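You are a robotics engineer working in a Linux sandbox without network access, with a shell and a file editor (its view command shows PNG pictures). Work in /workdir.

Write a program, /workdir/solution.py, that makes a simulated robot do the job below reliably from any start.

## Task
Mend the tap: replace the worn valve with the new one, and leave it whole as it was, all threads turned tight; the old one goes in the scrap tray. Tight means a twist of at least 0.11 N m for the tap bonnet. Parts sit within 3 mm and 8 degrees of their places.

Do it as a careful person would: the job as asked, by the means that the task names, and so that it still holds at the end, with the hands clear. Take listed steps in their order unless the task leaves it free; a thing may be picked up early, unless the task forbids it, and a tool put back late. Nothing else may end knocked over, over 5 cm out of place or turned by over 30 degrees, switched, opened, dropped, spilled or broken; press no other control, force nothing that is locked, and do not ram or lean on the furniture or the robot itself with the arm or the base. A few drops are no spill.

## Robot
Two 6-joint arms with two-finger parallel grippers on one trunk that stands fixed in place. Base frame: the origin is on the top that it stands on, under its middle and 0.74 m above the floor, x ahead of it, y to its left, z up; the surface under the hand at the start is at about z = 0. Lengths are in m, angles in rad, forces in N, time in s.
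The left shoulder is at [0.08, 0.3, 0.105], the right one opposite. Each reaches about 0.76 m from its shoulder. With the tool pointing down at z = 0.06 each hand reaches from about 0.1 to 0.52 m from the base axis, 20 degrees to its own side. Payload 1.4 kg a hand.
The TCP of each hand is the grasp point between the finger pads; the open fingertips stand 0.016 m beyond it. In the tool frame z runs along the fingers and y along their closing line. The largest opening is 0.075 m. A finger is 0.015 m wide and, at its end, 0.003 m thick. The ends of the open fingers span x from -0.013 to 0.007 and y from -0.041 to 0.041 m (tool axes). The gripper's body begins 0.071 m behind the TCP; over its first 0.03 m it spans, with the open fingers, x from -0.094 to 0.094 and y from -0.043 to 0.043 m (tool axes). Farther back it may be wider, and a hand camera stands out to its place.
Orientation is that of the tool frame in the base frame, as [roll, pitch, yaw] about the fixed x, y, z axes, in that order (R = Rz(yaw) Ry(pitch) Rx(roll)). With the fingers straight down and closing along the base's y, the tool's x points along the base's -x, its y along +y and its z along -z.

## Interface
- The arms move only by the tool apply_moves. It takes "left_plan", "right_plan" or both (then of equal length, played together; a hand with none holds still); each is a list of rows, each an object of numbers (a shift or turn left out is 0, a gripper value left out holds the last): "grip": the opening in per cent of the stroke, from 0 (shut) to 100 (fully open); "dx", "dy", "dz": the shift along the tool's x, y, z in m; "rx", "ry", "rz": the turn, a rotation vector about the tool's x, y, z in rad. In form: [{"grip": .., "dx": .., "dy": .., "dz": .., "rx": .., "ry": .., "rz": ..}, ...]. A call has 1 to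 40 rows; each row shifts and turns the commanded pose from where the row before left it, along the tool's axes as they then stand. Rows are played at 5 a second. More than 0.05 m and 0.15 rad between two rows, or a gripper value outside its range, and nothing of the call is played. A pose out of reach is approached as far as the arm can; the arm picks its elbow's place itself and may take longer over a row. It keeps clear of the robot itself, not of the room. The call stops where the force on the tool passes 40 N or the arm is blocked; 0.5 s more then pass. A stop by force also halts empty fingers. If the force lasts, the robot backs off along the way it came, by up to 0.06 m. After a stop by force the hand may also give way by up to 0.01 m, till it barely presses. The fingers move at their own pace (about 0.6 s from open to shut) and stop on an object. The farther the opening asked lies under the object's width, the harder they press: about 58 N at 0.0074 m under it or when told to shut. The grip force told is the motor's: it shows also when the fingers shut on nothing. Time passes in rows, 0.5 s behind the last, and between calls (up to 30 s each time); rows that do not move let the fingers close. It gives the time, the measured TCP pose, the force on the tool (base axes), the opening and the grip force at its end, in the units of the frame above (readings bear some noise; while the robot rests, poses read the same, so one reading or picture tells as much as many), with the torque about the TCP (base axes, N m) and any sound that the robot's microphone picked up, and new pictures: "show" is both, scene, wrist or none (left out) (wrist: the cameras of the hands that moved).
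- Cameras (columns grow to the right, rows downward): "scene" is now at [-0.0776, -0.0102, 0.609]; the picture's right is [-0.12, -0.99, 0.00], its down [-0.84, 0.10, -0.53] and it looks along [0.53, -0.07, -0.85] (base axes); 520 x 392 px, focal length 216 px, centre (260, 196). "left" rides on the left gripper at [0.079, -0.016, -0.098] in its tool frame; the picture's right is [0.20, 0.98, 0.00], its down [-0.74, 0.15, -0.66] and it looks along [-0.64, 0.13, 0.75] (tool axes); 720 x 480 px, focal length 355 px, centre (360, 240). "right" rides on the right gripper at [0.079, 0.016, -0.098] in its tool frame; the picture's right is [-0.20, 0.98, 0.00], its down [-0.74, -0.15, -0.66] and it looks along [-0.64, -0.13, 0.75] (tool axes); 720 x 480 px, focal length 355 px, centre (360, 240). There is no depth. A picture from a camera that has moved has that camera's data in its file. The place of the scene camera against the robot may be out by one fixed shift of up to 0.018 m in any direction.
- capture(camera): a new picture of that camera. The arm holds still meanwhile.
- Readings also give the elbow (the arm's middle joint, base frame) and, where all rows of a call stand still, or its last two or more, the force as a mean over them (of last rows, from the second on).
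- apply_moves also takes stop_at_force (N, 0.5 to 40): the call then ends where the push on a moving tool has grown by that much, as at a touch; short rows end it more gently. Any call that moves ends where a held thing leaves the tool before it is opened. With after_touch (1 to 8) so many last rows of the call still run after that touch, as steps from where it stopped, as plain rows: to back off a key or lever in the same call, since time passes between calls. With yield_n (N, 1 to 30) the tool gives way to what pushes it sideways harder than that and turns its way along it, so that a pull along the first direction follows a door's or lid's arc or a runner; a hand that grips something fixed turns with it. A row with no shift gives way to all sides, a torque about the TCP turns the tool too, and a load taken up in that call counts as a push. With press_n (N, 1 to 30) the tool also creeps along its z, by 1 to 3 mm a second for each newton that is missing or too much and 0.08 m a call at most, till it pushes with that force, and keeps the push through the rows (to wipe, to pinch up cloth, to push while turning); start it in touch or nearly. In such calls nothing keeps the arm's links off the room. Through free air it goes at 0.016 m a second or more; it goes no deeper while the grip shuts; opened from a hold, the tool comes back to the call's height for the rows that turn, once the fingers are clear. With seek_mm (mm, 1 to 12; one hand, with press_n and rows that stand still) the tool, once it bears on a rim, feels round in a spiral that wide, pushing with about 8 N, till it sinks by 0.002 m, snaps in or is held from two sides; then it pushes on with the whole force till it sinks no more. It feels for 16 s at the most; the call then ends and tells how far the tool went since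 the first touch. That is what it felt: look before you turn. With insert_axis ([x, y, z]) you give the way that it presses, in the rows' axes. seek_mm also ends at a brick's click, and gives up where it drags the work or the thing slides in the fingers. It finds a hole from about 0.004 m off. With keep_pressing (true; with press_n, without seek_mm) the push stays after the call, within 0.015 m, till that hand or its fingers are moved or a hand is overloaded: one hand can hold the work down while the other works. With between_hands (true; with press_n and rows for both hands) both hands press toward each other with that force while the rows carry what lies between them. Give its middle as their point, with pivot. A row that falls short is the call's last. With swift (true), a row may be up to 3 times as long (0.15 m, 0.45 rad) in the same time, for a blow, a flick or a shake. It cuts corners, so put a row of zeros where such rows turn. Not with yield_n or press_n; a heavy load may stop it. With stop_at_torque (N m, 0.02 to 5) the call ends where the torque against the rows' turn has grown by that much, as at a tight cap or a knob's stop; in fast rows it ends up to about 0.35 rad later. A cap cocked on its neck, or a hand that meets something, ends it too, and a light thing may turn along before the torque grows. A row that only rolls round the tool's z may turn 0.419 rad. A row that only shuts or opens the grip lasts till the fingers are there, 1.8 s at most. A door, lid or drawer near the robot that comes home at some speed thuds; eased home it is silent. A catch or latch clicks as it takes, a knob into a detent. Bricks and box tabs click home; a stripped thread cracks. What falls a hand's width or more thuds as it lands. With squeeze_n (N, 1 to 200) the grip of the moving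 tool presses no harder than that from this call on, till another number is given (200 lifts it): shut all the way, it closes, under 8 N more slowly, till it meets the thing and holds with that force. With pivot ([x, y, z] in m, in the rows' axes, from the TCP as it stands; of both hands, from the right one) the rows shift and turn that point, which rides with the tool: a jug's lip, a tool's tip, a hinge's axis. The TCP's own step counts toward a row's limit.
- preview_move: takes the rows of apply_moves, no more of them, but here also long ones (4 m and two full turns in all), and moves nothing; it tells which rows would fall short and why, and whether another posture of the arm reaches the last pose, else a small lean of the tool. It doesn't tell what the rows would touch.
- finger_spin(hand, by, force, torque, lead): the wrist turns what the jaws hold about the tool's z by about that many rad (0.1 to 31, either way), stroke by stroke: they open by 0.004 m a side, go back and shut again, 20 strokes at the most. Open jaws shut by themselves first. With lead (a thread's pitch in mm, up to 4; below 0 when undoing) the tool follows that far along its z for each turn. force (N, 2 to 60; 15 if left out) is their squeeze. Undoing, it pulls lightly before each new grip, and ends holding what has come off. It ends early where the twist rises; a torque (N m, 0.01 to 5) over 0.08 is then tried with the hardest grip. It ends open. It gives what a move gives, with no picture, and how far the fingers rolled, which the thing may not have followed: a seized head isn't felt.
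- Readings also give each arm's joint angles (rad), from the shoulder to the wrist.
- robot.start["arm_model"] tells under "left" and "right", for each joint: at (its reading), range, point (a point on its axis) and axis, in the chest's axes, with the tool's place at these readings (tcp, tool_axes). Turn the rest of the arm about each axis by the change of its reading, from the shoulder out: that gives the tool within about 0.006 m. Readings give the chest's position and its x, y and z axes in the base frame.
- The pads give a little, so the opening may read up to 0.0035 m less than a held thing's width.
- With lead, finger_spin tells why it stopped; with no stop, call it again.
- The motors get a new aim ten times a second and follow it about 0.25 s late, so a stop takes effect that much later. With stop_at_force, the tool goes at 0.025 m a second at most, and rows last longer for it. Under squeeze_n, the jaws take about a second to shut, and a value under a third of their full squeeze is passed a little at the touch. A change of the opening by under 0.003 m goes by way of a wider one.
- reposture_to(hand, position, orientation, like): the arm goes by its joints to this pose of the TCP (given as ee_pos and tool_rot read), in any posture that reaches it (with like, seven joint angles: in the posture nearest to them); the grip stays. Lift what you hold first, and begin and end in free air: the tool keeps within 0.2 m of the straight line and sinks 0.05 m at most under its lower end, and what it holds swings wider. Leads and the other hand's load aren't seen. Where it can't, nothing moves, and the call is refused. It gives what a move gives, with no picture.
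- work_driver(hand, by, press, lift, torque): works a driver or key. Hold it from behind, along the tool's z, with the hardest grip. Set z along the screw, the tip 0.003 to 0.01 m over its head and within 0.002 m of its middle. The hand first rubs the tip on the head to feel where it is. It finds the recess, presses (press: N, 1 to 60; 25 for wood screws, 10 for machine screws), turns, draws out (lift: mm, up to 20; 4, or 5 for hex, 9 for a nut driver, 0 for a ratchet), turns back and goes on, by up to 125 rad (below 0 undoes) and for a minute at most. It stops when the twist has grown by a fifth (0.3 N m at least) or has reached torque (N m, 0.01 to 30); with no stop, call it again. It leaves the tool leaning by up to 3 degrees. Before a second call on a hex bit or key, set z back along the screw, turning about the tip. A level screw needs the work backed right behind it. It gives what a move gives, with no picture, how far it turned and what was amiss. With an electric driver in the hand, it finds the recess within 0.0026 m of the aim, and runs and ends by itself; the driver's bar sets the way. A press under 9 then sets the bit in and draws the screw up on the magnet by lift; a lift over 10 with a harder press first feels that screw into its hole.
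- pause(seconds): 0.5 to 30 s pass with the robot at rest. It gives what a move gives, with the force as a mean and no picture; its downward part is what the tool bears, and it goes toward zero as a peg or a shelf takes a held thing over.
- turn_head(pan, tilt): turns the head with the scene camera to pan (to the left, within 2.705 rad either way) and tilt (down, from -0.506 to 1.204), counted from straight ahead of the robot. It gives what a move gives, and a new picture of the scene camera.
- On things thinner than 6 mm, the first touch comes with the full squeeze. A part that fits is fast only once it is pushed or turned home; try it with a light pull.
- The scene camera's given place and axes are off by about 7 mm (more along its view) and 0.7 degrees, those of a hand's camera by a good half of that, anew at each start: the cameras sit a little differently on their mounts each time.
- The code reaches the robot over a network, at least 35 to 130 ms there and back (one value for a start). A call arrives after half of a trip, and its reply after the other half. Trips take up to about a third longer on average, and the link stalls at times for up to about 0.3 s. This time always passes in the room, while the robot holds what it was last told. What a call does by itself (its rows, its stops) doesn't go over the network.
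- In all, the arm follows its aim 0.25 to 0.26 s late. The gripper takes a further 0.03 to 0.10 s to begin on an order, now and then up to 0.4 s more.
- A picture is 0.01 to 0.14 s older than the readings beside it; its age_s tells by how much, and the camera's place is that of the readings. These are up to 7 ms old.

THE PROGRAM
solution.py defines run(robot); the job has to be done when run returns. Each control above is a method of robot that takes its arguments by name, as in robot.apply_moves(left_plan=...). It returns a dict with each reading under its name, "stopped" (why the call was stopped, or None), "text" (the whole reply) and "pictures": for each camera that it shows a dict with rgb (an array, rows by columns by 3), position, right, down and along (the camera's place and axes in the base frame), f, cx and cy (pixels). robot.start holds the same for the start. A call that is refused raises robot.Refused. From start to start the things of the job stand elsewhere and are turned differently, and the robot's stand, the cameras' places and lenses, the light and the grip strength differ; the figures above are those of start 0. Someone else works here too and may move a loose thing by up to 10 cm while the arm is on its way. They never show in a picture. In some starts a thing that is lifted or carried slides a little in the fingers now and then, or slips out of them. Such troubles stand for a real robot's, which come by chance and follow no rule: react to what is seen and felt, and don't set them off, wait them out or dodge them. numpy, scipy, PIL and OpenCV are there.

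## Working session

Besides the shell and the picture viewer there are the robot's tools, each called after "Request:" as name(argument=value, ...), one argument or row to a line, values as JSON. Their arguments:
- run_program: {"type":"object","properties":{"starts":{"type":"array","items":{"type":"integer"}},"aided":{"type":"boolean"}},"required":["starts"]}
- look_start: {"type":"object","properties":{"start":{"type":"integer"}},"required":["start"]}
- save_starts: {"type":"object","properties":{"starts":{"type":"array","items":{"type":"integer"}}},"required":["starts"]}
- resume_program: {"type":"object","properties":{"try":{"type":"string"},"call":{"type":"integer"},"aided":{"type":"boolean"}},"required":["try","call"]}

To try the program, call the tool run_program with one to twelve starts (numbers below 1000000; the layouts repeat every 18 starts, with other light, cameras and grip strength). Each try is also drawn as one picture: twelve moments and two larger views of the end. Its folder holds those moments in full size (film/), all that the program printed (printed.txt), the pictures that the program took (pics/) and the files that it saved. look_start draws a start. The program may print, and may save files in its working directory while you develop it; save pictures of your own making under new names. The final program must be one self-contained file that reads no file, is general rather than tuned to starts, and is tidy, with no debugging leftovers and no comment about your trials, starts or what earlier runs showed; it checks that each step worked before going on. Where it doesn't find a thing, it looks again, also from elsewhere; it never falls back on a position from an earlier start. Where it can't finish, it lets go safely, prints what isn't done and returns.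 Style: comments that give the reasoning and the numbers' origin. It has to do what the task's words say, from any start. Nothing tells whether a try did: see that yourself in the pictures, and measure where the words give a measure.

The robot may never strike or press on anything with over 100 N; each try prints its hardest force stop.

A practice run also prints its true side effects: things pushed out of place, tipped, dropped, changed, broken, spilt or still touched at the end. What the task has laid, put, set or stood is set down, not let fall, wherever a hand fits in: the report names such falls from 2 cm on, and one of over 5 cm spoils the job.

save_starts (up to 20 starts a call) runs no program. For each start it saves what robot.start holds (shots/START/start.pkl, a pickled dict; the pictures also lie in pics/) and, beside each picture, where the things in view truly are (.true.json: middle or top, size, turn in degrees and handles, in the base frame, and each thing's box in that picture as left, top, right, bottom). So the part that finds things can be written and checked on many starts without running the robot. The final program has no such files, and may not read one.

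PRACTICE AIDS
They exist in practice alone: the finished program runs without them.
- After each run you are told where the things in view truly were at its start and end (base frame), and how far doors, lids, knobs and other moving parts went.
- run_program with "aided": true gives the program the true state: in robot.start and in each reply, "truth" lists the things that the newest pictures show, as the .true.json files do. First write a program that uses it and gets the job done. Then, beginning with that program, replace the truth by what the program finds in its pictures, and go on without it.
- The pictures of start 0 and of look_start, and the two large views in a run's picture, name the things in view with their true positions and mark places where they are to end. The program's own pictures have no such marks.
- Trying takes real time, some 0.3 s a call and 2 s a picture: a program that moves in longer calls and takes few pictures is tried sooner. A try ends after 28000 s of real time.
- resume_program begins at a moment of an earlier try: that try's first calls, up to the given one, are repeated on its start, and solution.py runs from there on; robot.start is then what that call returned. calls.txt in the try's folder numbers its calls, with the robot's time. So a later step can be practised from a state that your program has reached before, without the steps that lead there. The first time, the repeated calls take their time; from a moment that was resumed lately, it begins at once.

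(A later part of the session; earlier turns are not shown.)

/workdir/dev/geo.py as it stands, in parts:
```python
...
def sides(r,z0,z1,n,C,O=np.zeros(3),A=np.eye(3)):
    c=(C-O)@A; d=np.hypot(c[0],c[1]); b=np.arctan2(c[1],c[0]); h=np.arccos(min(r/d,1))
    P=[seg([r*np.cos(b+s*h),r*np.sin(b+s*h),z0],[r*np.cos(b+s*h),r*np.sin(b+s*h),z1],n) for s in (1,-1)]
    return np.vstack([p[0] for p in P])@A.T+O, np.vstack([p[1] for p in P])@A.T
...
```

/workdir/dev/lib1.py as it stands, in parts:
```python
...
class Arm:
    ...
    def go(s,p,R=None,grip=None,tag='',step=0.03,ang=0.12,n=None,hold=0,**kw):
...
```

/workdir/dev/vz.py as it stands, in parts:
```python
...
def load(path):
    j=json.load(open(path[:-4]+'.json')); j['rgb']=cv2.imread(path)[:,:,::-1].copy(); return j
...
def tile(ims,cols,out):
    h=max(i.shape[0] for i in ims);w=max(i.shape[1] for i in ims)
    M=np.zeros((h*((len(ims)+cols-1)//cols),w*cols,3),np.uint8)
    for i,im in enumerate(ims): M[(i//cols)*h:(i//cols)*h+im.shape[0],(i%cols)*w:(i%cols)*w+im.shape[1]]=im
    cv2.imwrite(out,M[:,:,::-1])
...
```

View /tmp/a.png

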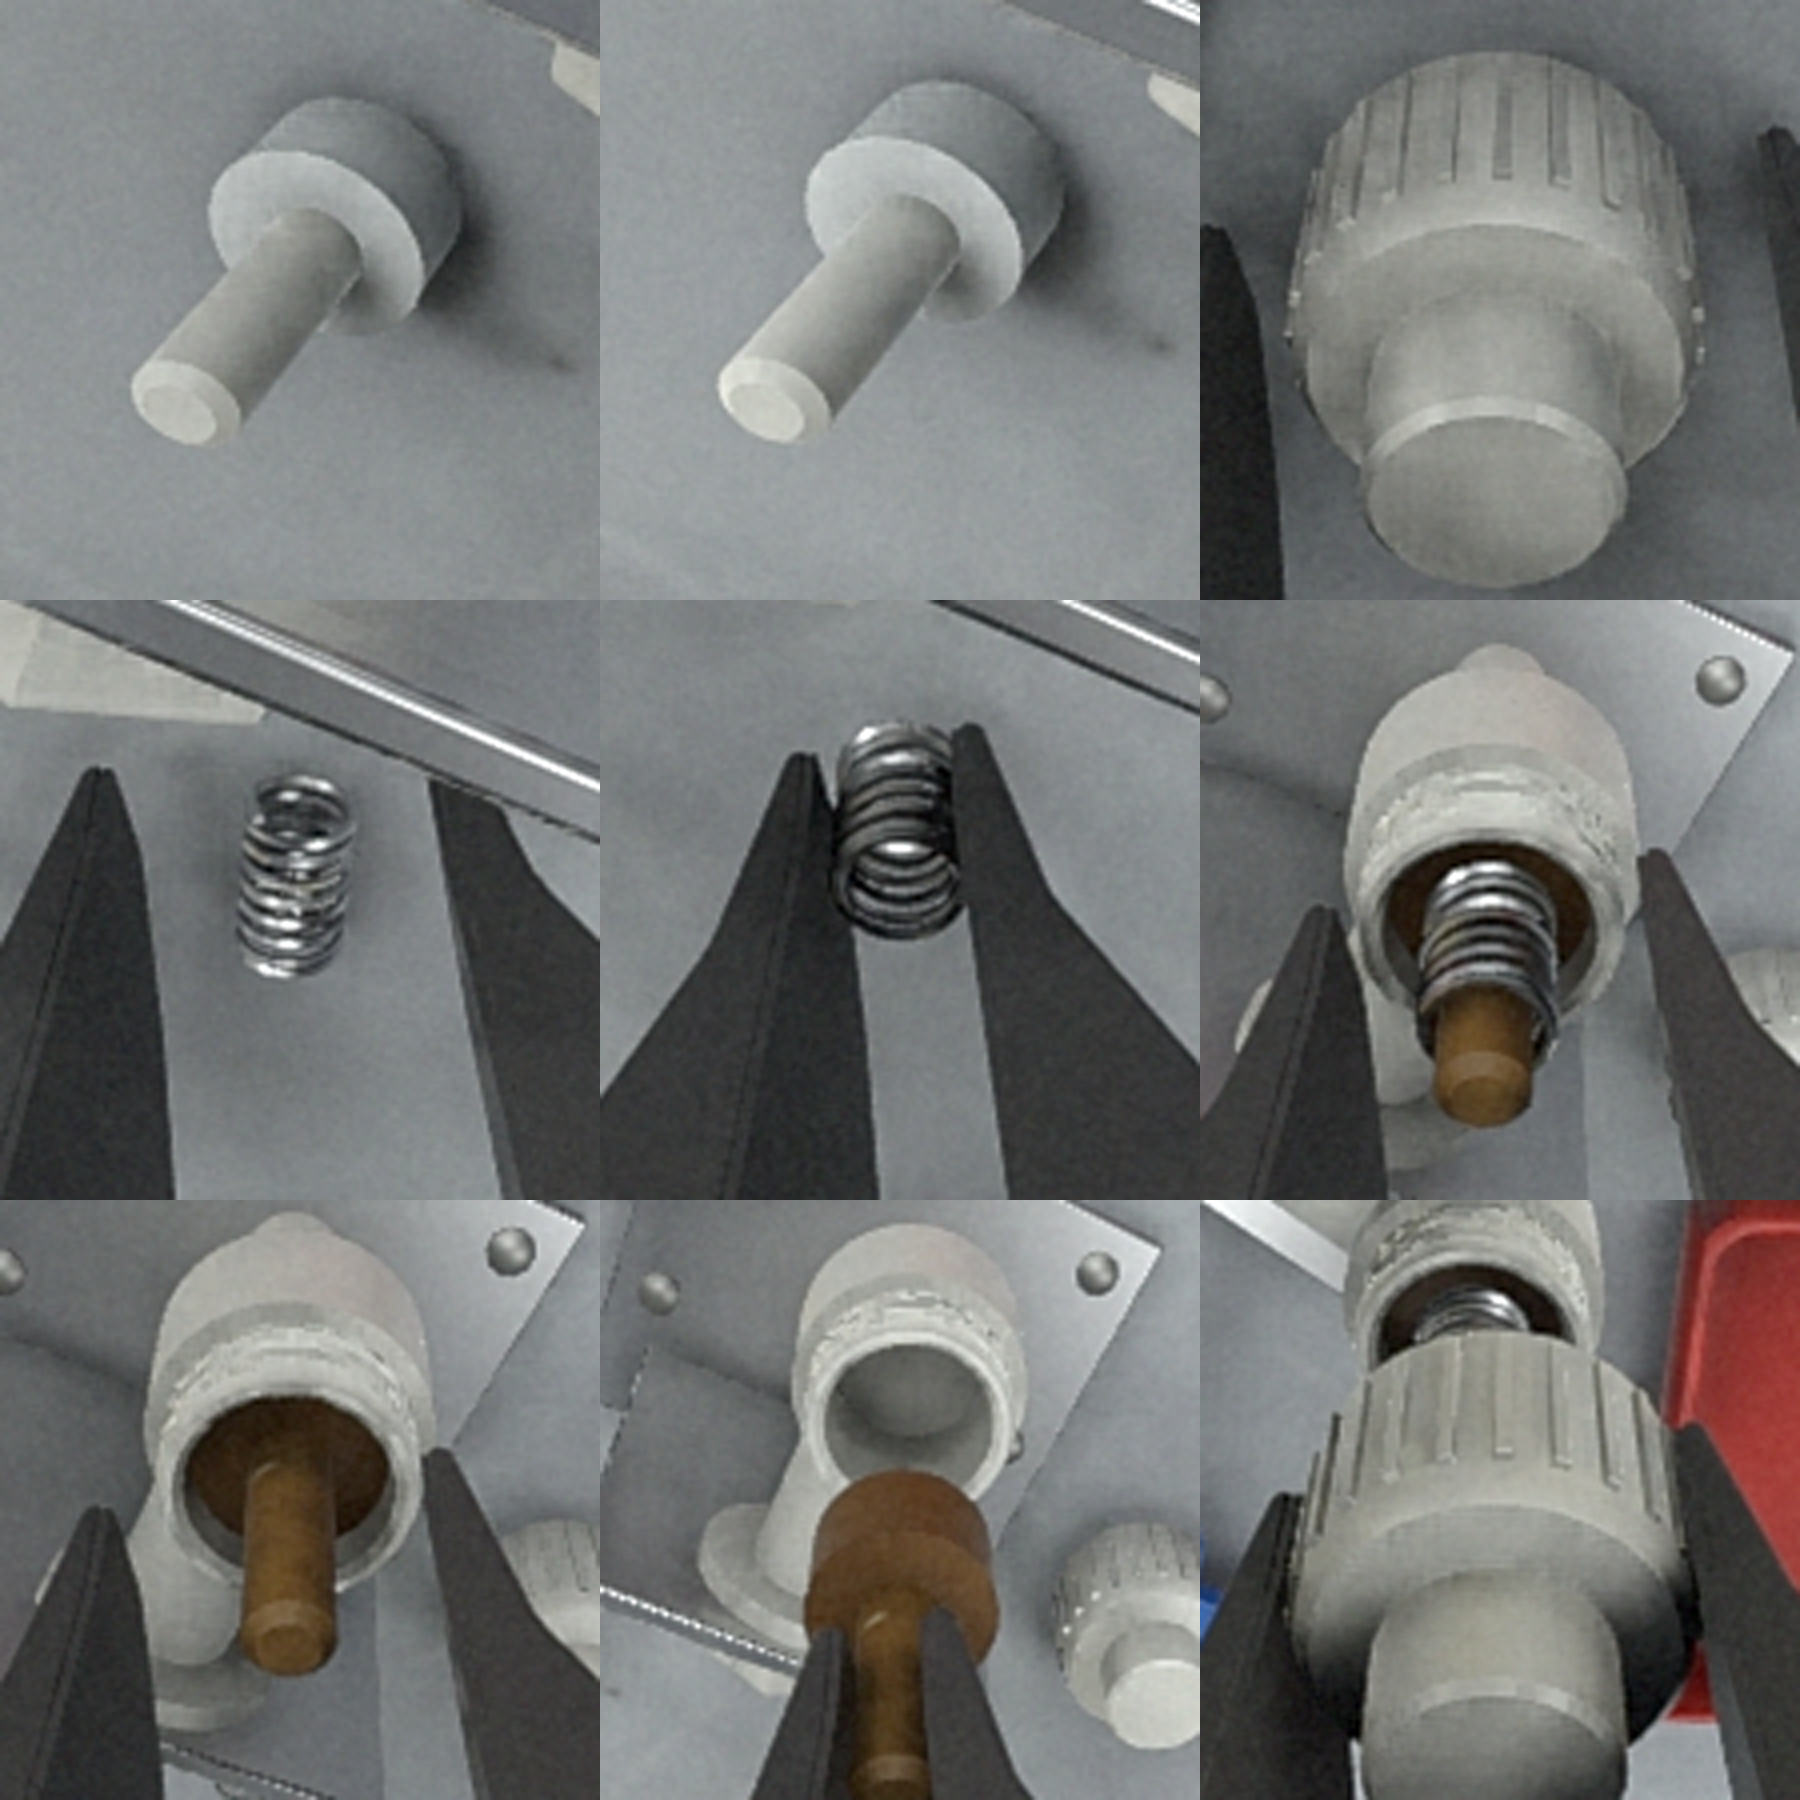

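```bash
mkdir -p /workdir/src; cd /workdir/src; cat > 00_head.py <<'E'
"""Mend the dispenser tap: swap its worn valve for the new one."""
import cv2
import numpy as np
from scipy.ndimage import gaussian_filter1d
from scipy.spatial import ConvexHull

MM = 1e-3
UP = np.array([0.0, 0.0, 1.0])


class Trouble(Exception):
    """A step did not work; the text says which."""


# ---------------------------------------------------------------- poses

def rot(v):
    """The rotation matrix of a rotation vector."""
    return cv2.Rodrigues(np.asarray(v, float))[0]


def rotvec(R):
    """The rotation vector of a matrix that turns by less than half a turn."""
    w = np.array([R[2, 1] - R[1, 2], R[0, 2] - R[2, 0], R[1, 0] - R[0, 1]]) / 2
    size = np.linalg.norm(w)
    return w * np.arctan2(size, (np.trace(R) - 1) / 2) / max(size, 1e-12)


def pose(p=(0, 0, 0), R=np.eye(3)):
    T = np.eye(4)
    T[:3, :3], T[:3, 3] = R, p
    return T


def upright(p, yaw=0.0):
    return pose(p, rot(UP * yaw))


def inv(T):
    return pose(-T[:3, 3] @ T[:3, :3], T[:3, :3].T)


def carried(T, points):
    return np.asarray(points) @ T[:3, :3].T + T[:3, 3]


def nudged(T, d):
    """T shifted by d[:3] and turned about its own origin by d[3:]."""
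    return pose(T[:3, 3] + d[:3], rot(d[3:]) @ T[:3, :3])


def gap(A, B):
    """The nudge that takes A to B."""
    return np.r_[B[:3, 3] - A[:3, 3], rotvec(B[:3, :3] @ A[:3, :3].T)]


def raised(T, height):
    return pose(T[:3, 3] + UP * height, T[:3, :3])


def wrap(angle):
    return (angle + np.pi) % (2 * np.pi) - np.pi


def tool_at(p, yaw, pitch=0.0):
    """Fingers down, the camera behind them as seen along yaw; pitch swings them forward."""
    return pose(p, rot(UP * yaw) @ rot([0, -pitch, 0]) @ np.diag([-1.0, 1.0, -1.0]))


def yaw_of(tool):
    return np.arctan2(-tool[0, 1], tool[1, 1])


def frame_of(picture):
    """A camera's pose as told; the told axes are rounded, so they are squared up."""
    u, _, v = np.linalg.svd(np.array([picture[k] for k in ("right", "down", "along")]).T)
    return pose(picture["position"], u @ v)


E
cat > 10_arm.py <<'E'
# ---------------------------------------------------------------- the arm

JOINTS = [0, 1, 3, 4, 5, 6]  # the third of the seven readings is a dummy
# Friction keeps each joint about this far behind its aim (rad). The first
# figure includes that joint's gear play, which its motor does not read.
LAG = np.array([8.0, 7.0, 8.0, 6.0, 7.0, 6.0]) * 1e-3
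PLAY = 2.5e-3
STROKE = 75 * MM
# What the pictures have to teach, as slices of one vector: the joints' zero
# errors, the arm's shift on the bench, the camera's seat, the tap's place.
ZEROS, SHIFT, SEAT, TAP = slice(0, 6), slice(6, 9), slice(9, 15), slice(15, 17)


class Arm:
    """The right arm. Poses going in and out are true ones, over a bench at z = 0."""

    def __init__(self, robot):
        self.robot = robot
        start = robot.start
        model, chest = start["arm_model"]["right"], np.array(start["chest position"])
        self.home = np.array(model["at"])[JOINTS]
        self.limits = np.array(model["range"])[JOINTS]
        self.points = np.array(model["point"])[JOINTS] + chest
        self.axes = np.array(model["axis"])[JOINTS]
        self.axes /= np.linalg.norm(self.axes, axis=1)[:, None]
        u, _, v = np.linalg.svd(np.array(model["tool_axes"]).T)
        self.tcp = pose(np.array(model["tcp"]) + chest, u @ v)
        self.q = np.array(start["right_joint angles"])[JOINTS]
        self.read(start)
        self.aim = self.q.copy()
        self.mount = inv(self.fk(self.q)[0]) @ frame_of(start["pictures"]["right"])
        # The brief gives 2 to 6 degrees but only some millimetres at the
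        # fingertips, so the shift is expected to cancel most of the zero errors.
        spread = np.r_[[0.04] * 6, [0.007] * 3, [0.004] * 3, [0.007] * 3, [0.02] * 2]
        mix = np.eye(17)
        mix[SHIFT, ZEROS] = -self.fk(self.ik(tool_at([0.25, -0.2, 0.1], 0.5), self.q))[1][:3]
        self.state, self.cov = np.zeros(17), mix @ np.diag(spread ** 2) @ mix.T

    def fk(self, q):
        """The tool's pose and Jacobian in the maker's model."""
        R, t = np.eye(3), np.zeros(3)
        points, axes = np.empty((6, 3)), np.empty((6, 3))
        for i in range(6):
            points[i], axes[i] = R @ self.points[i] + t, R @ self.axes[i]
            R = R @ rot(self.axes[i] * (q[i] - self.home[i]))
            t = points[i] - R @ self.points[i]
        T = pose(t, R) @ self.tcp
        return T, np.vstack([np.cross(axes, T[:3, 3] - points).T, axes.T])

    def ik(self, T, q):
        for _ in range(40):
            now, J = self.fk(q)
            step = np.linalg.solve(J.T @ J + 1e-6 * np.eye(6), J.T @ gap(now, T))
            size = np.abs(step).max()
            q = q + step * 0.4 / max(size, 0.4)
            if size < 1e-5:
                break
        return q

    def read(self, reply):
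        self.reply = reply
        roll, pitch, yaw = reply["right_tool_rot"]
        R = rot([0, 0, yaw]) @ rot([0, pitch, 0]) @ rot([roll, 0, 0])
        q = self.ik(pose(reply["right_ee_pos"], R), np.array(reply["right_joint angles"])[JOINTS])
        q[0] = np.clip(self.q[0], q[0] - PLAY, q[0] + PLAY)
        self.q, self.width = q, reply["right_width"]

    def tool(self, state=None):
        state = self.state if state is None else state
        return pose(state[SHIFT]) @ self.fk(self.q + state[ZEROS])[0]

    def seat(self, state=None):
        """The camera's pose in the tool's frame."""
        return nudged(self.mount, (self.state if state is None else state)[SEAT])

    def bearing(self, p):
        """The direction of a point from the arm's foot."""
        return np.arctan2(p[1] - self.points[0, 1], p[0] - self.points[0, 0])

    def solve(self, T, q=None):
        """The joints for a true pose, whether within their ranges or not."""
        if q is None:
            bearing = self.bearing(T[:3, 3])
            q = np.array([bearing, 0.2, 1.8, 1.1, 1.57, wrap(bearing - yaw_of(T))])
        zeros = self.state[ZEROS]
        return self.ik(pose(-self.state[SHIFT]) @ T, q + zeros) - zeros

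    def room(self, q):
        """How far the nearest joint is from its stop."""
        return min((q - self.limits[:, 0]).min(), (self.limits[:, 1] - q).min())

    def eased(self, T, q=None):
        """Joints for T. High up, the wrist cannot point straight down: it then leans outward."""
        q = self.solve(T, q)
        for _ in range(4):
            excess = q[3] - self.limits[3, 1] + 0.02
            if excess < 0.003:
                break
            T = nudged(T, np.r_[0, 0, 0, -excess * self.fk(q)[1][3:, 3]])
            q = self.solve(T, q)
        return q

    def rows(self, aims):
        """Rows from the present aim through these joint aims."""
        rows, before = [], self.fk(self.aim)[0]
        for q in aims:
            after = self.fk(q)[0]
            step = inv(before) @ after
            rows.append(dict(zip(("dx", "dy", "dz", "rx", "ry", "rz"),
                                 np.r_[step[:3, 3], rotvec(step[:3, :3])].tolist())))
            before = after
        return rows

    def play(self, aims, opening=None, **options):
        """Run through joint aims, split into rows and calls of a legal size."""
        path = []
        for before, after in zip([self.aim] + aims, aims):
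            d = gap(self.fk(before)[0], self.fk(after)[0])
            n = int(max(np.linalg.norm(d[:3]) / 0.045, np.linalg.norm(d[3:]) / 0.145)) + 1
            path += list(np.linspace(before, after, n + 1)[1:])
        for first in range(0, len(path), 40):
            aims = path[first:first + 40]
            rows = self.rows(aims)
            if opening is not None:
                rows[0]["grip"] = min(100.0, 100 * opening / STROKE)
            self.read(self.robot.apply_moves(right_plan=rows, **options))
            self.aim = aims[-1]
            if self.reply["stopped"] or "out of reach" in self.reply["text"]:
                self.aim = self.q.copy()
                return False
        return True

    def follow(self, poses, opening=None, **options):
        """One row per pose; each joint's aim leads by its lag on the side it moves to."""
        q, lead, aims = self.q, self.aim - self.q, []
        most = np.clip(np.abs(lead), LAG, 2 * LAG) if len(poses) == 1 else LAG
        for T in poses:
            after = self.eased(T, q)
            step = after - q
            swing = np.sign(step) * np.maximum(np.abs(step) - 0.0007, 0) * 4
            bound = np.where(lead * step > 0, most, LAG)
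            lead = np.clip(lead + swing, -bound, bound)
            aims.append(np.clip(after + lead, self.limits[:, 0] + 0.005, self.limits[:, 1] - 0.005))
            q = after
        return self.play(aims, opening, **options)

    def move(self, T, pace=20 * MM, opening=None, **options):
        """Go straight to T, at so much a row."""
        now = self.tool()
        d = gap(now, T)
        n = int(max(np.linalg.norm(d[:3]) / pace, np.linalg.norm(d[3:]) / 0.12)) + 1
        return self.follow([nudged(now, d * k / n) for k in range(1, n + 1)], opening, **options)

    def settle(self, T, within=0.5 * MM, tries=5):
        """Take out what friction leaves of the error: sideways, and three times that in height."""
        for _ in range(tries):
            d = gap(self.tool(), T)
            if np.hypot(d[0], d[1]) < within and abs(d[2]) < 3 * within:
                return
            self.follow([T])

    def relax(self):
        """Aim at where the arm is, so that it stays there when it lets go."""
        self.play([self.q.copy()])

    def grip(self, opening, **options):
        self.play([self.aim, self.aim], opening, **options)

    def learn(self, G, d, prior, after):
        """Kalman update from a fit that moved G @ state by d and narrowed prior to after."""
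        K = self.cov @ G.T @ np.linalg.inv(prior)
        self.state = self.state + K @ d
        self.cov = self.cov - K @ (prior - after) @ K.T


E
cat > 20_shape.py <<'E'
# ---------------------------------------------------------------- shapes and their edges

def circle(r, z, n):
    a = np.linspace(0, 2 * np.pi, n, endpoint=False)
    return (np.c_[r * np.cos(a), r * np.sin(a), np.full(n, z)],
            np.c_[-np.sin(a), np.cos(a), np.zeros(n)])


class Shape:
    """Sample points on a rigid thing's edges, and the convex pieces that hide them.

    Sizes go in as millimetres. They were measured once, by fitting these
    same edges to pictures from many sides.
    """

    def __init__(self):
        self.points, self.tangents = np.empty((0, 3)), np.empty((0, 3))
        self.double = np.empty(0, bool)
        self.outlines, self.solids, self.corners = [], [], []

    def edge(self, points, tangents, double=False):
        """double: a chamfer or wire, which shows as a thin line rather than as a step."""
        self.points = np.vstack([self.points, points * MM])
        self.tangents = np.vstack([self.tangents, tangents])
        self.double = np.r_[self.double, np.full(len(points), double)]

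    def line(self, a, b, n, double=False):
        a, b = np.array(a, float), np.array(b, float)
        along = (np.arange(n)[:, None] + 0.5) / n
        self.edge(a + (b - a) * along, np.tile((b - a) / np.linalg.norm(b - a), (n, 1)), double)

    def ring(self, r, z, n, frame=np.eye(4), double=False):
        points, tangents = circle(r, z, n)
        self.edge(carried(frame, points), tangents @ frame[:3, :3].T, double)

    def solid(self, corners):
        corners = np.array(corners, float) * MM
        planes = ConvexHull(corners).equations
        self.solids.append(planes[np.unique(planes.round(5), axis=0, return_index=True)[1]])
        self.corners.append(corners)

    def box(self, xs, ys, zs):
        self.solid([[x, y, z] for x in xs for y in ys for z in zs])

    def rod(self, r, z0, z1, n=0, frame=np.eye(4), top=None):
        """A cylinder, or a cone with that top radius; n samples on each flank."""
        self.solid(carried(frame, np.vstack([circle(r, z0, 20)[0], circle(top or r, z1, 20)[0]])))
        if n:
            self.outlines.append((r, z0 + (z1 - z0) * (np.arange(n) + 0.5) / n, frame))

    def hides(self, points, eye):
        """Which points lie behind a solid, by over 0.3 mm, as seen from the eye."""
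        hidden = np.zeros(len(points), bool)
        for planes in self.solids:
            height = points @ planes[:, :3].T + planes[:, 3] + 0.3 * MM
            slope = (eye - points) @ planes[:, :3].T
            cut = -height / np.where(slope == 0, 1e-12, slope)
            hidden |= np.where(slope < 0, cut, 0).max(1) < np.where(slope >= 0, cut, 1).min(1)
        return hidden

    def seen(self, eye):
        """The edges in sight of an eye, all in the thing's own frame."""
        points, tangents, double = [self.points], [self.tangents], [self.double]
        for r, heights, frame in self.outlines:
            x, y, _ = carried(inv(frame), eye / MM)
            for a in np.arctan2(y, x) + np.array([-1, 1]) * np.arccos(min(r / np.hypot(x, y), 1)):
                flank = np.array([r * np.cos(a), r * np.sin(a), 0]) + np.outer(heights, UP)
                points.append(carried(frame, flank) * MM)
                tangents.append(np.tile(frame[:3, 2], (len(heights), 1)))
                double.append(np.zeros(len(heights), bool))
        points, tangents, double = np.vstack(points), np.vstack(tangents), np.concatenate(double)
        keep = ~self.hides(points, eye)
        return points[keep], tangents[keep], double[keep]


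E
cat > 25_models.py <<'E'
def finger_shape(width):
    """Both fingers at an opening, in the tool's frame. Corners: x, thickness, z."""
    corners = np.array([[3.6, 0.3, 16.9], [5.1, 2.6, 16.3], [5.3, 7.4, -11.4], [5.0, 25.7, -54.9],
                        [-8.1, -0.5, 13.8], [-49.5, 2.0, -32.8],
                        [5.3, 0.7, -11.4], [5.0, 2.5, -54.9], [-30.5, 1.0, -11.4],
                        [-24.0, 7.4, -11.4], [-6.5, 2.6, 13.8], [-49.5, 18.0, -44.0]])
    shape = Shape()
    for side in (-1, 1):
        c = (corners + [0, width / MM / 2, 0]) * [1, side, 1]
        for a, b, n in ((0, 1, 2), (1, 2, 10), (2, 3, 16), (0, 4, 4), (4, 5, 16)):
            inset = (c[b] - c[a]) * (0.3 if n == 2 else 0.1)
            shape.line(c[a] + inset, c[b] - inset, n)
        shape.solid(c[[0, 1, 2, 4, 6, 8, 9, 10]])
        shape.solid(c[[2, 3, 5, 6, 7, 8, 9, 11]])
    return shape


def stand_shape(bare):
    """The tap's body on its bracket, about the point of the bench under its axis."""
    shape = Shape()
    x0, x1, y = -12.3, 58.9, 44.7
    plate = [(x0, -y, 3), (x0, y, 3), (x1, y, 3), (x1, -y, 3)]
    for a, b in zip(plate, plate[1:] + plate[:1]):
        shape.line(a, b, 24, double=True)
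    for x in (-3.7, 33.4):
        for y in (-36, 36):
            shape.ring(3.6, 4.8, 10, pose([x, y, 0]))
    front, back, y, top = 44.0, 47.0, 34.5, 87.8
    shape.box((front, back), (-y, y), (0, top))
    for x in (front, back):
        shape.line((x, -y, top), (x, y, top), 24, double=True)
    for side in (-y, y):
        shape.line((front, side, 6), (front, side, top), 16, double=True)
    inlet = pose([0, 0, 68.3], np.array([[0, 0, 1.0], [1, 0, 0], [0, 1, 0]]))
    shape.rod(8.9, 16, 39.3, 8, inlet)
    shape.rod(16.8, 39.3, front, frame=inlet)
    shape.rod(15.5, back, back + 8, frame=inlet)
    shape.ring(16.8, 39.3, 30, inlet)
    shape.ring(16.8, front - 0.5, 30, inlet)
    shape.rod(15.9, 65, 84, 6)
    shape.ring(15.9, 65, 40)
    shape.rod(6.7, 37, 65)
    shape.ring(6.7, 37, 16)
    if bare:
        shape.rod(13.2, 84, RIM / MM)
        shape.ring(11.2, RIM / MM, 40)
    return shape


def valve_shape():
    shape = Shape()
    shape.rod(10.5, 0, 16, 6)
    shape.rod(4.0, 16, 45.5, 10)
    for r, z, n in ((10.5, 0, 32), (10.5, 16, 32), (4.0, 16, 12), (4.0, 45.5, 16), (2.6, 47, 10)):
        shape.ring(r, z, n)
    return shape


def spring_shape():
    shape = Shape()
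    shape.rod(6.6, 0.8, 21.2, 8)
    shape.ring(6.6, 0.5, 24)
    shape.ring(6.6, 21.5, 24)
    return shape


def bonnet_shape():
    shape = Shape()
    shape.rod(17.9, 0, 21.4, 8)
    shape.rod(17.7, 21.4, 26, top=11)
    shape.rod(10.7, 26, 40.3, 5)
    for r, z, n in ((17.7, 0, 40), (17.7, 21.4, 40), (10.7, 40.3, 30), (9.7, 41.4, 30)):
        shape.ring(r, z, n)
    return shape


def lever_shape():
    """The hub, with the blade toward -x."""
    shape = Shape()
    shape.rod(14.2, 0, 15, 6)
    shape.ring(14.2, 0, 40)
    shape.ring(14.2, 15, 40)
    blade = [(-13, 7.2), (-35, 10.1), (-39.5, 7)]
    shape.solid([[x, side * y, z] for x, y in blade for side in (-1, 1) for z in (12, 16)])
    for z in (12, 16):
        shape.line((-39.5, -5, z), (-39.5, 5, z), 4)
        for side in (-1, 1):
            shape.line((-15, side * 7.4, z), (-35, side * 10.1, z), 8)
    return shape


RIM = 95.5 * MM
E
cat > 30_view.py <<'E'
# ---------------------------------------------------------------- pictures

class View:
    """One picture, its camera's pose, and the known things that may hide others."""

    def __init__(self, picture, camera):
        self.rgb = np.asarray(picture["rgb"])[..., :3].astype(np.float32)
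        self.f, self.camera = picture["f"], camera
        self.centre = np.array([picture["cx"], picture["cy"]]) - 0.5  # pixel centres count from 0
        # Logarithms make an edge's strength independent of light and colour cast.
        self.log = np.log(cv2.GaussianBlur(self.rgb, (0, 0), 0.6) + 20)
        self.screens = []

    def project(self, points):
        local = carried(inv(self.camera), points)
        return self.f * local[..., :2] / np.maximum(local[..., 2:], 1e-3) + self.centre

    def rays(self, pixels):
        flat = (np.asarray(pixels, float) - self.centre) / self.f
        return np.concatenate([flat, np.ones_like(flat[..., :1])], -1) @ self.camera[:3, :3].T

    def on_level(self, pixels, z):
        """Where the rays through pixels come down to a height."""
        rays, eye = self.rays(pixels), self.camera[:3, 3]
        return eye + rays * (z - eye[2]) / np.minimum(rays[..., 2:], -1e-3)

    def within(self, pixels, margin=4):
        size = np.array(self.rgb.shape[1::-1])
        return ((pixels > margin) & (pixels < size - margin)).all(-1)

    def edges(self, shape, T, screened=True):
        """A shape's edges in sight: points, pixels, normals in the picture, double or not."""
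        eye = self.camera[:3, 3]
        points, tangents, double = shape.seen(carried(inv(T), eye))
        points, tangents = carried(T, points), tangents @ T[:3, :3].T
        pixels = self.project(points)
        along = self.project(points + 1e-4 * tangents) - pixels
        along /= np.linalg.norm(along, axis=1)[:, None] + 1e-12
        keep = self.within(pixels)
        # A screen's own edge would be taken for the shape's within about 1 mm of it.
        sideways = np.cross(tangents, points - eye)
        sideways *= MM / (np.linalg.norm(sideways, axis=1)[:, None] + 1e-12)
        for screen, place in self.screens if screened else ():
            for side in (-1, 1):
                local = carried(inv(place), (points + side * sideways)[keep])
                keep[keep] = ~screen.hides(local, carried(inv(place), eye))
        return points[keep], pixels[keep], np.c_[-along[:, 1], along[:, 0]][keep], double[keep]

    def profiles(self, pixels, normals, reach):
        """The picture across each edge point, in half pixels, averaged over 5 px along it."""
        across = np.arange(-reach - 0.5, reach + 0.6, 0.5)
        along = np.arange(-2, 3)[:, None] * normals[:, None, None, ::-1] * [1, -1]
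        grid = pixels[:, None, None] + across[:, None, None] * normals[:, None, None] + along
        grid = grid.reshape(len(pixels), -1, 2).astype(np.float32)
        values = cv2.remap(self.log, grid, None, cv2.INTER_LINEAR, borderMode=cv2.BORDER_REPLICATE)
        return across[1:-1], values.reshape(len(pixels), -1, 5, 3).mean(2)

    def nearest_steps(self, pixels, normals, double, blur):
        """For each edge point the offset of the likeliest step, and a weight for its clearness."""
        across, values = self.profiles(pixels, normals, int(2.5 * blur + 2))
        step = np.sqrt(((values[:, 2:] - values[:, :-2]) ** 2).mean(2))
        step[double] = np.sqrt(gaussian_filter1d(step[double] ** 2, 2.0, axis=1))
        inner = step[:, 1:-1]
        peak = (inner >= step[:, :-2]) & (inner > step[:, 2:])
        merit = peak * inner / (inner + 0.05) * np.exp(-0.5 * (across[1:-1] / blur) ** 2)
        i, k = np.arange(len(step)), merit.argmax(1) + 1
        a, b, c = step[i, k - 1], step[i, k], step[i, k + 1]
        offset = across[k] + np.clip(0.25 * (a - c) / np.minimum(a - 2 * b + c, -1e-9), -0.25, 0.25)
        return offset, (merit.max(1) > 0) * b ** 2 / (b ** 2 + 0.03 ** 2)

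    def fit(self, pieces, T, prior, blurs=(2.0, 1.2, 0.8), first=None):
        """Nudge a group of (shape, pose in T) until its edges lie on the picture's.

        Gives the nudge of T, its covariance, and the share of edge points
        that found a clear step within 0.8 px.
        """
        d = np.zeros(6) if first is None else first
        cov, share, stiffness = prior, 0.0, np.linalg.inv(prior)
        for blur in blurs:
            now = nudged(T, d)
            found = [self.edges(shape, now @ place) for shape, place in pieces]
            points, pixels, normals, double = (np.concatenate(part) for part in zip(*found))
            if len(points) < 12:
                return d, prior, 0.0
            offset, clear = self.nearest_steps(pixels, normals, double, blur)
            J = np.array([((self.project(carried(nudged(now, e) @ inv(now), points)) - pixels)
                           * normals).sum(1) for e in 1e-5 * np.eye(6)]).T / 1e-5
            change = np.zeros(6)
            for _ in range(4):
                miss = offset - J @ change
                weight = clear / (1 + (2 * miss / blur) ** 2) / blur ** 2
                cov = np.linalg.inv(J.T @ (weight[:, None] * J) + stiffness)
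                change = cov @ (J.T @ (weight * offset) - stiffness @ d)
            d = gap(T, nudged(now, change))
            share = (clear * (np.abs(offset - J @ change) < 0.8)).mean()
        return d, cov, share

    def edge_maps(self):
        """For eight directions, how much each pixel looks like an edge with that normal."""
        if not hasattr(self, "maps"):
            gx, gy = (cv2.Sobel(self.log, cv2.CV_32F, *axis) / 8 for axis in ((1, 0), (0, 1)))
            xx, xy, yy = (gx * gx).mean(2), (gx * gy).mean(2), (gy * gy).mean(2)
            self.maps = []
            for a in np.arange(8) * np.pi / 8:
                c, s = np.float32(np.cos(a)), np.float32(np.sin(a))
                across = np.sqrt(np.maximum(c * c * xx + 2 * c * s * xy + s * s * yy, 0))
                along = np.sqrt(np.maximum(xx + yy - across ** 2, 0))
                self.maps.append(cv2.GaussianBlur((across / (across + along + 0.02)) ** 2, (0, 0), 1.0))
        return self.maps

    def slide(self, pieces, T, reach):
        """The mean edge likeness for each shift of the group's picture, up to reach px."""
        found = [self.edges(shape, T @ place) for shape, place in pieces]
        _, pixels, normals, _ = (np.concatenate(part) for part in zip(*found))
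        kinds = np.round(np.arctan2(normals[:, 1], normals[:, 0]) * 8 / np.pi).astype(int) % 8
        size = 2 * reach + 1
        score = np.zeros((size, size), np.float32)
        for (x, y), kind in zip(pixels, kinds):
            score += cv2.getRectSubPix(self.edge_maps()[kind], (size, size), (x, y))
        return score / max(len(pixels), 12)

    def search(self, pieces, T, nudges, reach):
        """The best of these nudges, each also slid across the picture: a start for fit."""
        best = (-1.0, None)
        for d in nudges:
            now = nudged(T, d)
            score = self.slide(pieces, now, reach)
            if score.max() > best[0]:
                shift = np.array(np.unravel_index(score.argmax(), score.shape))[::-1] - reach
                depth = carried(inv(self.camera), now[:3, 3])[2]
                best = (score.max(), d + np.r_[self.camera[:3, :2] @ shift * depth / self.f, 0, 0, 0])
        return best[1]

    def blobs(self, mask, least):
        """The pixels of each patch of a mask, the largest first."""
        count, labels, stats, _ = cv2.connectedComponentsWithStats(mask.astype(np.uint8))
        order = [k for k in 1 + np.argsort(-stats[1:, 4]) if stats[k, 4] >= least]
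        return [np.argwhere(labels == k)[:, ::-1] for k in order]

    def blue(self):
        r, g, b = np.moveaxis(self.log, 2, 0)
        return (b - r > 0.5) & (b - g > 0.15)

    def red(self):
        r, g, b = np.moveaxis(self.log, 2, 0)
        return (r - g > 0.45) & (r - b > 0.45) & (g - b < 0.25)


E
```

```text
(no output)
```

```bash
cd /workdir/src; python3 - <<'E'
import re
s=open('10_arm.py').read()
s=s.replace('''        self.reply = reply
        roll, pitch, yaw = reply["right_tool_rot"]
        R = rot([0, 0, yaw]) @ rot([0, pitch, 0]) @ rot([roll, 0, 0])
        q = self.ik(pose(reply["right_ee_pos"], R), np.array(reply["right_joint angles"])[JOINTS])
        q[0] = np.clip(self.q[0], q[0] - PLAY, q[0] + PLAY)
        self.q, self.width = q, reply["right_width"]
''','''        """Joints are worked out from the pose reading, which has more digits than theirs."""
        roll, pitch, yaw = reply["right_tool_rot"]
        R = rot([0, 0, yaw]) @ rot([0, pitch, 0]) @ rot([roll, 0, 0])
        q = self.ik(pose(reply["right_ee_pos"], R), np.array(reply["right_joint angles"])[JOINTS])
        q[0] = np.clip(self.q[0], q[0] - PLAY, q[0] + PLAY)
        self.reply, self.q, self.width = reply, q, reply["right_width"]
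''')
open('10_arm.py','w').write(s)
s=open('20_shape.py').read()
s=s.replace('''    def hides(self''','''    def add(self, other, height):
        """Take in another shape, standing at a height (m) on this one's axis."""
        self.edge((other.points + UP * height) / MM, other.tangents, other.double)
        self.outlines += [(r, z + height / MM, frame) for r, z, frame in other.outlines]
        for corners in other.corners:
            self.solid((corners + UP * height) / MM)

    def hides(self''')
open('20_shape.py','w').write(s)
s=open('30_view.py').read()
s=s.replace('def edges(self, shape, T, screened=True):','def edges(self, shape, T):')
s=s.replace('''        for screen, place in self.screens if screened else ():
            for side in (-1, 1):
''','''        for screen, place in self.screens.values():
            for side in (-1, 1) if screen is not shape else ():
''')
s=s.replace('self.screens = []','self.screens = {}')
s=s.replace('def fit(self, pieces, T','def fit(self, shape, T').replace('Nudge a group of (shape, pose in T) until','Nudge a shape from T until')
s=s.replace('''            found = [self.edges(shape, now @ place) for shape, place in pieces]
            points, pixels, normals, double = (np.concatenate(part) for part in zip(*found))
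''','''            points, pixels, normals, double = self.edges(shape, now)
''')
s=s.replace('def slide(self, pieces, T','def slide(self, shape, T').replace("group's picture","shape's picture")
s=s.replace('''        found = [self.edges(shape, T @ place) for shape, place in pieces]
        _, pixels, normals, _ = (np.concatenate(part) for part in zip(*found))
''','''        _, pixels, normals, _ = self.edges(shape, T)
''')
s=s.replace('def search(self, pieces','def search(self, shape').replace('self.slide(pieces','self.slide(shape')
open('30_view.py','w').write(s)
E
cat > 40_eyes.py <<'E'
# ---------------------------------------------------------------- knowing where things are

class Part:
    """seat: its foot's height in the whole tap. width: across the pads.
    hold: the TCP's height over its foot, which keeps the fingertips 2 mm or
    more off the bench and off the tap's rim. squeeze: N."""

    def __init__(self, name, shape, seat, width, hold, squeeze):
        self.name, self.shape, self.squeeze = name, shape, squeeze
        self.seat, self.width, self.hold = seat * MM, width * MM, hold * MM
        self.corners = np.vstack(shape.corners)
        self.height = self.corners[:, 2].max()
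        self.place = None    # its pose, while it is loose on the bench
        self.in_hand = None  # its pose in the tool's frame, while it is held


def grid(*axes):
    return np.stack(np.meshgrid(*axes, indexing="ij"), -1).reshape(-1, len(axes))


def spread(sideways, height, tilt, yaw=0.001):
    """The covariance of a pose from its errors in mm and rad."""
    return np.diag(np.r_[np.array([sideways, sideways, height]) * MM, tilt, tilt, yaw] ** 2)


class Eyes:
    """The hand's camera, kept true by the fingers and the tap that it sees."""

    def __init__(self, arm, stack):
        self.arm, self.stack, self.held = arm, stack, None
        self.untouched = len(stack)  # so many parts still sit as they were found
        self.shapes = {}

    def tap(self, state=None):
        return pose([*(self.arm.state if state is None else state)[TAP], 0])

    def tap_shape(self, parts):
        key = tuple(part.name for part in parts)
        if key not in self.shapes:
            covered = "bonnet" in key
            self.shapes[key] = shape = stand_shape(bare=not covered)
            for part in parts[2 if covered else 0:]:
                shape.add(part.shape, part.seat)
        return self.shapes[key]

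    def snap(self):
        picture = self.arm.robot.capture(camera="right")["pictures"]["right"]
        return self.aimed(View(picture, None))

    def aimed(self, view):
        """Set a view's camera and screens from what is known now."""
        arm = self.arm
        view.camera = arm.tool() @ arm.seat()
        view.screens = {"fingers": (finger_shape(arm.width), arm.tool())}
        if self.held:
            view.screens["held"] = (self.held.shape, arm.tool() @ self.held.in_hand)
        return view

    def calibrate(self, view, shape, place, noise, nudges=None, reach=0):
        """Fit a shape whose pose is place(state); learn from it if the fit is a clear one."""
        arm = self.arm
        T, G = place(arm.state), []
        for e in 1e-5 * np.eye(17):
            state = arm.state + e
            seen_as = view.camera @ inv(arm.tool(state) @ arm.seat(state)) @ place(state)
            G.append(gap(T, seen_as) / 1e-5)
        G = np.array(G).T
        prior = G @ arm.cov @ G.T + noise
        first = None if nudges is None else view.search(shape, T, nudges, reach)
        d, after, share = view.fit(shape, T, prior, (3.0, 2.0, 1.2, 0.8, 0.8), first)
        # 30 lies beyond the 99.99 % point of chi-square with six degrees of freedom.
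        good = share > 0.5 and d @ np.linalg.solve(prior, d) < 30
        if good:
            arm.learn(G, d, prior, after)
            self.aimed(view)
        return good

    def see_fingers(self, view, search=False):
        steps = np.arange(-9, 10, 3) * MM
        nudges = [np.r_[d, 0, 0, 0] for d in grid(steps, steps, steps)] if search else None
        return self.calibrate(view, view.screens["fingers"][0], self.arm.tool,
                              spread(0.15, 0.15, 0.001), nudges, 3)

    def see_tap(self, view, reach=0):
        shape = self.tap_shape(self.stack[:self.untouched])
        nudges = None
        if reach:
            tilts, high = np.radians([-4, -2, 0, 2, 4]), pose(UP * 0.12)
            nudges = [gap(self.tap(), nudged(self.tap() @ high, np.r_[0, 0, d, 0]) @ inv(high))
                      for d in grid(np.array([-8, 0, 8]) * MM, tilts, tilts)]
        elif len(view.edges(shape, self.tap())[0]) < 100:
            return False
        # What the arm's model leaves unexplained from one picture to the next.
        return self.calibrate(view, shape, self.tap, spread(0.35, 0.35, 0.002, 0.002), nudges, reach)

    def look(self):
        view = self.snap()
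        for part in self.stack[self.untouched:]:
            view.screens[part.name] = (part.shape, raised(self.tap(), part.seat))
        self.arm.cov[SHIFT, SHIFT] += np.eye(3) * (0.15 * MM) ** 2
        self.see_tap(view)
        view.screens["tap"] = (self.tap_shape(self.stack), self.tap())
        return view


E
cat > ../dev/off1.py <<'E'
import sys,glob,pickle,time
exec(''.join(open(f).read() for f in sorted(glob.glob('/workdir/src/[0-4]*.py'))))
np.set_printoptions(precision=2, suppress=True, linewidth=200)
Vf,C=pickle.load(open('/workdir/dev/finger.pkl','rb'))
class R: pass
def parts(): return [Part('worn valve',valve_shape(),73,8,43,15),Part('spring',spring_shape(),89,13.4,26,10),Part('bonnet',bonnet_shape(),84,36.5,20,40),Part('lever',lever_shape(),111.5,28.3,19,30)]
_fit=View.fit
def fit(s,*a,**k):
    r=_fit(s,*a,**k); global last; last=r; return r
View.fit=fit
if __name__=='__main__':
  for s in range(18):
    r=R(); r.start=pickle.load(open(f'/workdir/shots/{s}/start.pkl','rb')); a=Arm(r); e=Eyes(a,parts()); t=time.time()
    v=e.aimed(View(r.start['pictures']['right'],None)); ok=e.see_fingers(v,True); ok=e.see_fingers(v)
    print(s,ok,round(last[2],2),a.seat()[:3,3]*1000-[79.3-2.45,16.5,-98.1],C[s][:3],np.sqrt(np.diag(a.cov)[SEAT])*1000,round(time.time()-t,1))
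  for s in [0,1,2,3,4,11]:
    log=pickle.load(open(f'/workdir/runs/008_start{s}/log.pkl','rb')); r=R(); r.start=log[-1][3]; a=Arm(r); e=Eyes(a,parts())
    T={t['name']:t for t in r.start['truth']}; a.state[TAP]=T['tap bonnet']['centre'][:2]; first=True; out=[]
    for tag,_,_,o in log[:-1]:
        a.read(o)
        if 'right' not in o['pictures'] or tag=='high': continue
        v=e.aimed(View(o['pictures']['right'],None))
        if a.width>.04: e.see_fingers(v,first)
        a.cov[SHIFT, SHIFT] += np.eye(3) * (0.15 * MM) ** 2
        ok=e.see_tap(v,30 if first else 0); first=False
        d=gap(e.tap()@pose(UP*.1),nudged(e.tap(),last[0])@pose(UP*.1))
        out.append(f'{int(ok)}/{last[2]:.2f}/{np.linalg.norm(d[:3])*1000:.1f}')
    print(s,' '.join(out),a.state[:15]*1000)
E
cd ..; time python3 dev/off1.py
```

```text
0 True 0.95 [ 0.16  0.72 -3.31] [ 0.25  1.07 -3.4 ] [0.22 0.48 0.23 1.88 1.93 2.98] 0.6
1 True 0.92 [ 1.69  6.26 -1.32] [ 2.16  6.1  -1.73] [0.27 0.5  0.25 1.92 2.23 3.19] 0.6
2 True 0.94 [ 1.38 -0.65  1.3 ] [ 1.86 -1.49  1.17] [0.24 0.48 0.24 1.81 2.1  3.05] 0.6
3 True 0.98 [-1.06 -1.13 -1.21] [-0.86 -1.03 -1.37] [0.21 0.45 0.22 1.82 1.78 2.79] 0.6
4 True 0.93 [ 0.5   2.71 -0.11] [ 0.71  2.39 -0.4 ] [0.24 0.47 0.23 1.84 2.02 3.04] 0.6
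5 True 0.98 [ 1.58 -0.16 -2.62] [ 1.82 -0.35 -2.82] [0.22 0.44 0.23 1.79 1.85 2.74] 0.5
6 True 0.98 [-5.35  2.43  3.43] [-5.3   2.51  3.28] [0.21 0.42 0.21 1.78 1.7  2.64] 0.5
7 True 0.96 [-1.08 -0.64 -1.61] [-1.04 -0.41 -1.85] [0.22 0.46 0.23 1.84 1.89 2.82] 0.5
8 True 0.95 [-4.08 -2.73 -0.68] [-3.88 -2.87 -0.99] [0.22 0.48 0.22 2.   1.88 2.93] 0.5
9 True 0.9 [ 6.97 -1.56 -5.81] [ 7.24 -1.18 -6.3 ] [0.25 0.52 0.26 1.89 2.31 3.29] 0.4
10 True 0.95 [ 4.39  1.48 -8.43] [ 5.11  0.32 -8.93] [0.25 0.48 0.25 1.84 2.04 3.  ] 0.4
11 True 0.98 [ 3.25  2.67 -1.51] [ 3.33  2.8  -1.8 ] [0.22 0.43 0.23 1.69 1.89 2.68] 0.5
12 True 0.96 [ 1.36 -2.61  5.73] [ 1.46 -2.49  5.48] [0.21 0.42 0.22 1.66 1.91 2.71] 0.6
13 True 0.96 [ 3.61 -3.12 -4.54] [ 3.74 -3.31 -4.91] [0.22 0.47 0.24 1.84 2.   2.84] 0.5
14 True 0.93 [ 1.04  4.17 -0.84] [ 1.55  3.74 -1.26] [0.25 0.48 0.24 1.83 1.96 3.07] 0.6
15 True 0.92 [-0.75  1.54  8.41] [-0.28  0.92  8.04] [0.24 0.45 0.23 1.69 1.92 3.04] 0.6
16 True 0.95 [-1.62  0.07  8.33] [-1.42  0.19  8.08] [0.21 0.44 0.21 1.69 1.84 2.89] 0.6
17 True 0.88 [-1.53  4.61  3.84] [-1.42  5.2   3.43] [0.26 0.54 0.24 1.94 2.03 3.66] 0.6
0 1/0.71/2.0 1/0.69/0.6 1/0.80/0.4 1/0.70/0.3 1/0.70/0.6 1/0.68/0.4 1/0.70/0.7 1/0.66/0.5 1/0.70/0.1 1/0.77/0.8 1/0.70/0.4 1/0.72/0.3 1/0.69/0.8 1/0.70/0.3 1/0.69/0.2 1/0.70/0.4 1/0.69/0.8 0/0.92/0.1 1/0.68/1.3 1/0.58/1.7 [  1.74  -1.68 -14.84  23.56  -0.78  14.38   1.53  -0.93  -4.22  -0.92   1.28  -2.91   7.98   1.91  -0.11]
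1 1/0.71/5.5 1/0.68/1.5 1/0.74/0.4 1/0.70/0.2 1/0.71/0.8 1/0.64/0.7 1/0.62/0.7 1/0.65/0.6 1/0.70/0.3 1/0.75/0.5 1/0.67/0.4 1/0.72/0.4 1/0.62/0.3 1/0.71/0.4 1/0.69/0.2 1/0.72/0.3 1/0.61/2.9 0/0.93/0.1 1/0.61/2.1 1/0.58/1.1 [ -5.85 -13.1   -6.06  58.8   -9.68 -72.28   9.33   6.82  -6.04  -0.56   6.08  -1.32  -4.33   2.63  -0.95]
2 1/0.64/0.9 1/0.68/0.6 1/0.67/0.2 1/0.65/0.2 1/0.58/0.3 1/0.57/0.3 1/0.62/0.4 1/0.62/0.5 1/0.63/0.5 1/0.62/0.4 1/0.58/0.6 1/0.63/0.3 1/0.61/0.5 1/0.66/0.1 1/0.64/1.1 0/0.86/0.1 0/0.50/2.3 1/0.59/1.9 [10.12 -8.03 -0.23 -0.48 23.13 35.89 -0.51 -0.58 -1.75  0.49 -1.91  1.54 -1.48  8.7  -6.22]
3 0/0.46/8.6 0/0.22/7.8 0/0.20/0.5 0/0.22/5.5 0/0.19/2.9 0/0.21/3.2 0/0.32/2.0 0/0.33/4.3 0/0.23/7.9 0/0.24/0.7 0/0.19/0.1 0/0.16/4.2 0/0.19/7.6 0/0.19/5.0 0/0.29/1.3 0/0.23/4.9 0/0.17/7.5 0/0.95/0.0 0/0.27/3.7 0/0.26/4.9 [ 0.   -0.   -0.   -0.    0.    0.   -0.   -0.   -0.   -3.08 -1.63 -1.41 -3.05 -1.49  3.56]
4 0/0.37/11.3 0/0.13/1.0 0/0.22/3.0 0/0.18/1.8 0/0.21/1.1 0/0.24/3.9 0/0.22/0.7 0/0.22/1.5 0/0.23/2.3 0/0.18/2.3 0/0.21/5.9 0/0.23/1.9 0/0.18/1.2 0/0.24/2.6 0/0.23/5.5 0/0.21/2.3 0/0.15/1.7 0/0.91/0.0 0/0.18/3.1 0/0.21/10.8 [-0.   -0.   -0.    0.    0.    0.   -0.    0.   -0.   -1.09  3.56  0.16 -8.87  4.31 -0.44]
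11 0/0.39/13.3 0/0.20/2.6 0/0.19/2.9 0/0.17/3.3 0/0.24/4.1 0/0.25/5.4 0/0.21/5.2 0/0.20/1.8 0/0.16/4.0 0/0.18/4.2 0/0.17/1.6 0/0.20/1.5 0/0.36/6.7 0/0.21/9.0 0/0.17/2.5 0/0.96/0.1 0/0.25/1.3 0/0.24/3.5 [-0.   -0.    0.    0.   -0.   -0.    0.    0.    0.    0.87  3.27 -1.7   3.4   7.3  -0.45]
real	0m26.315s
user	0m25.900s
sys	0m0.400s
```

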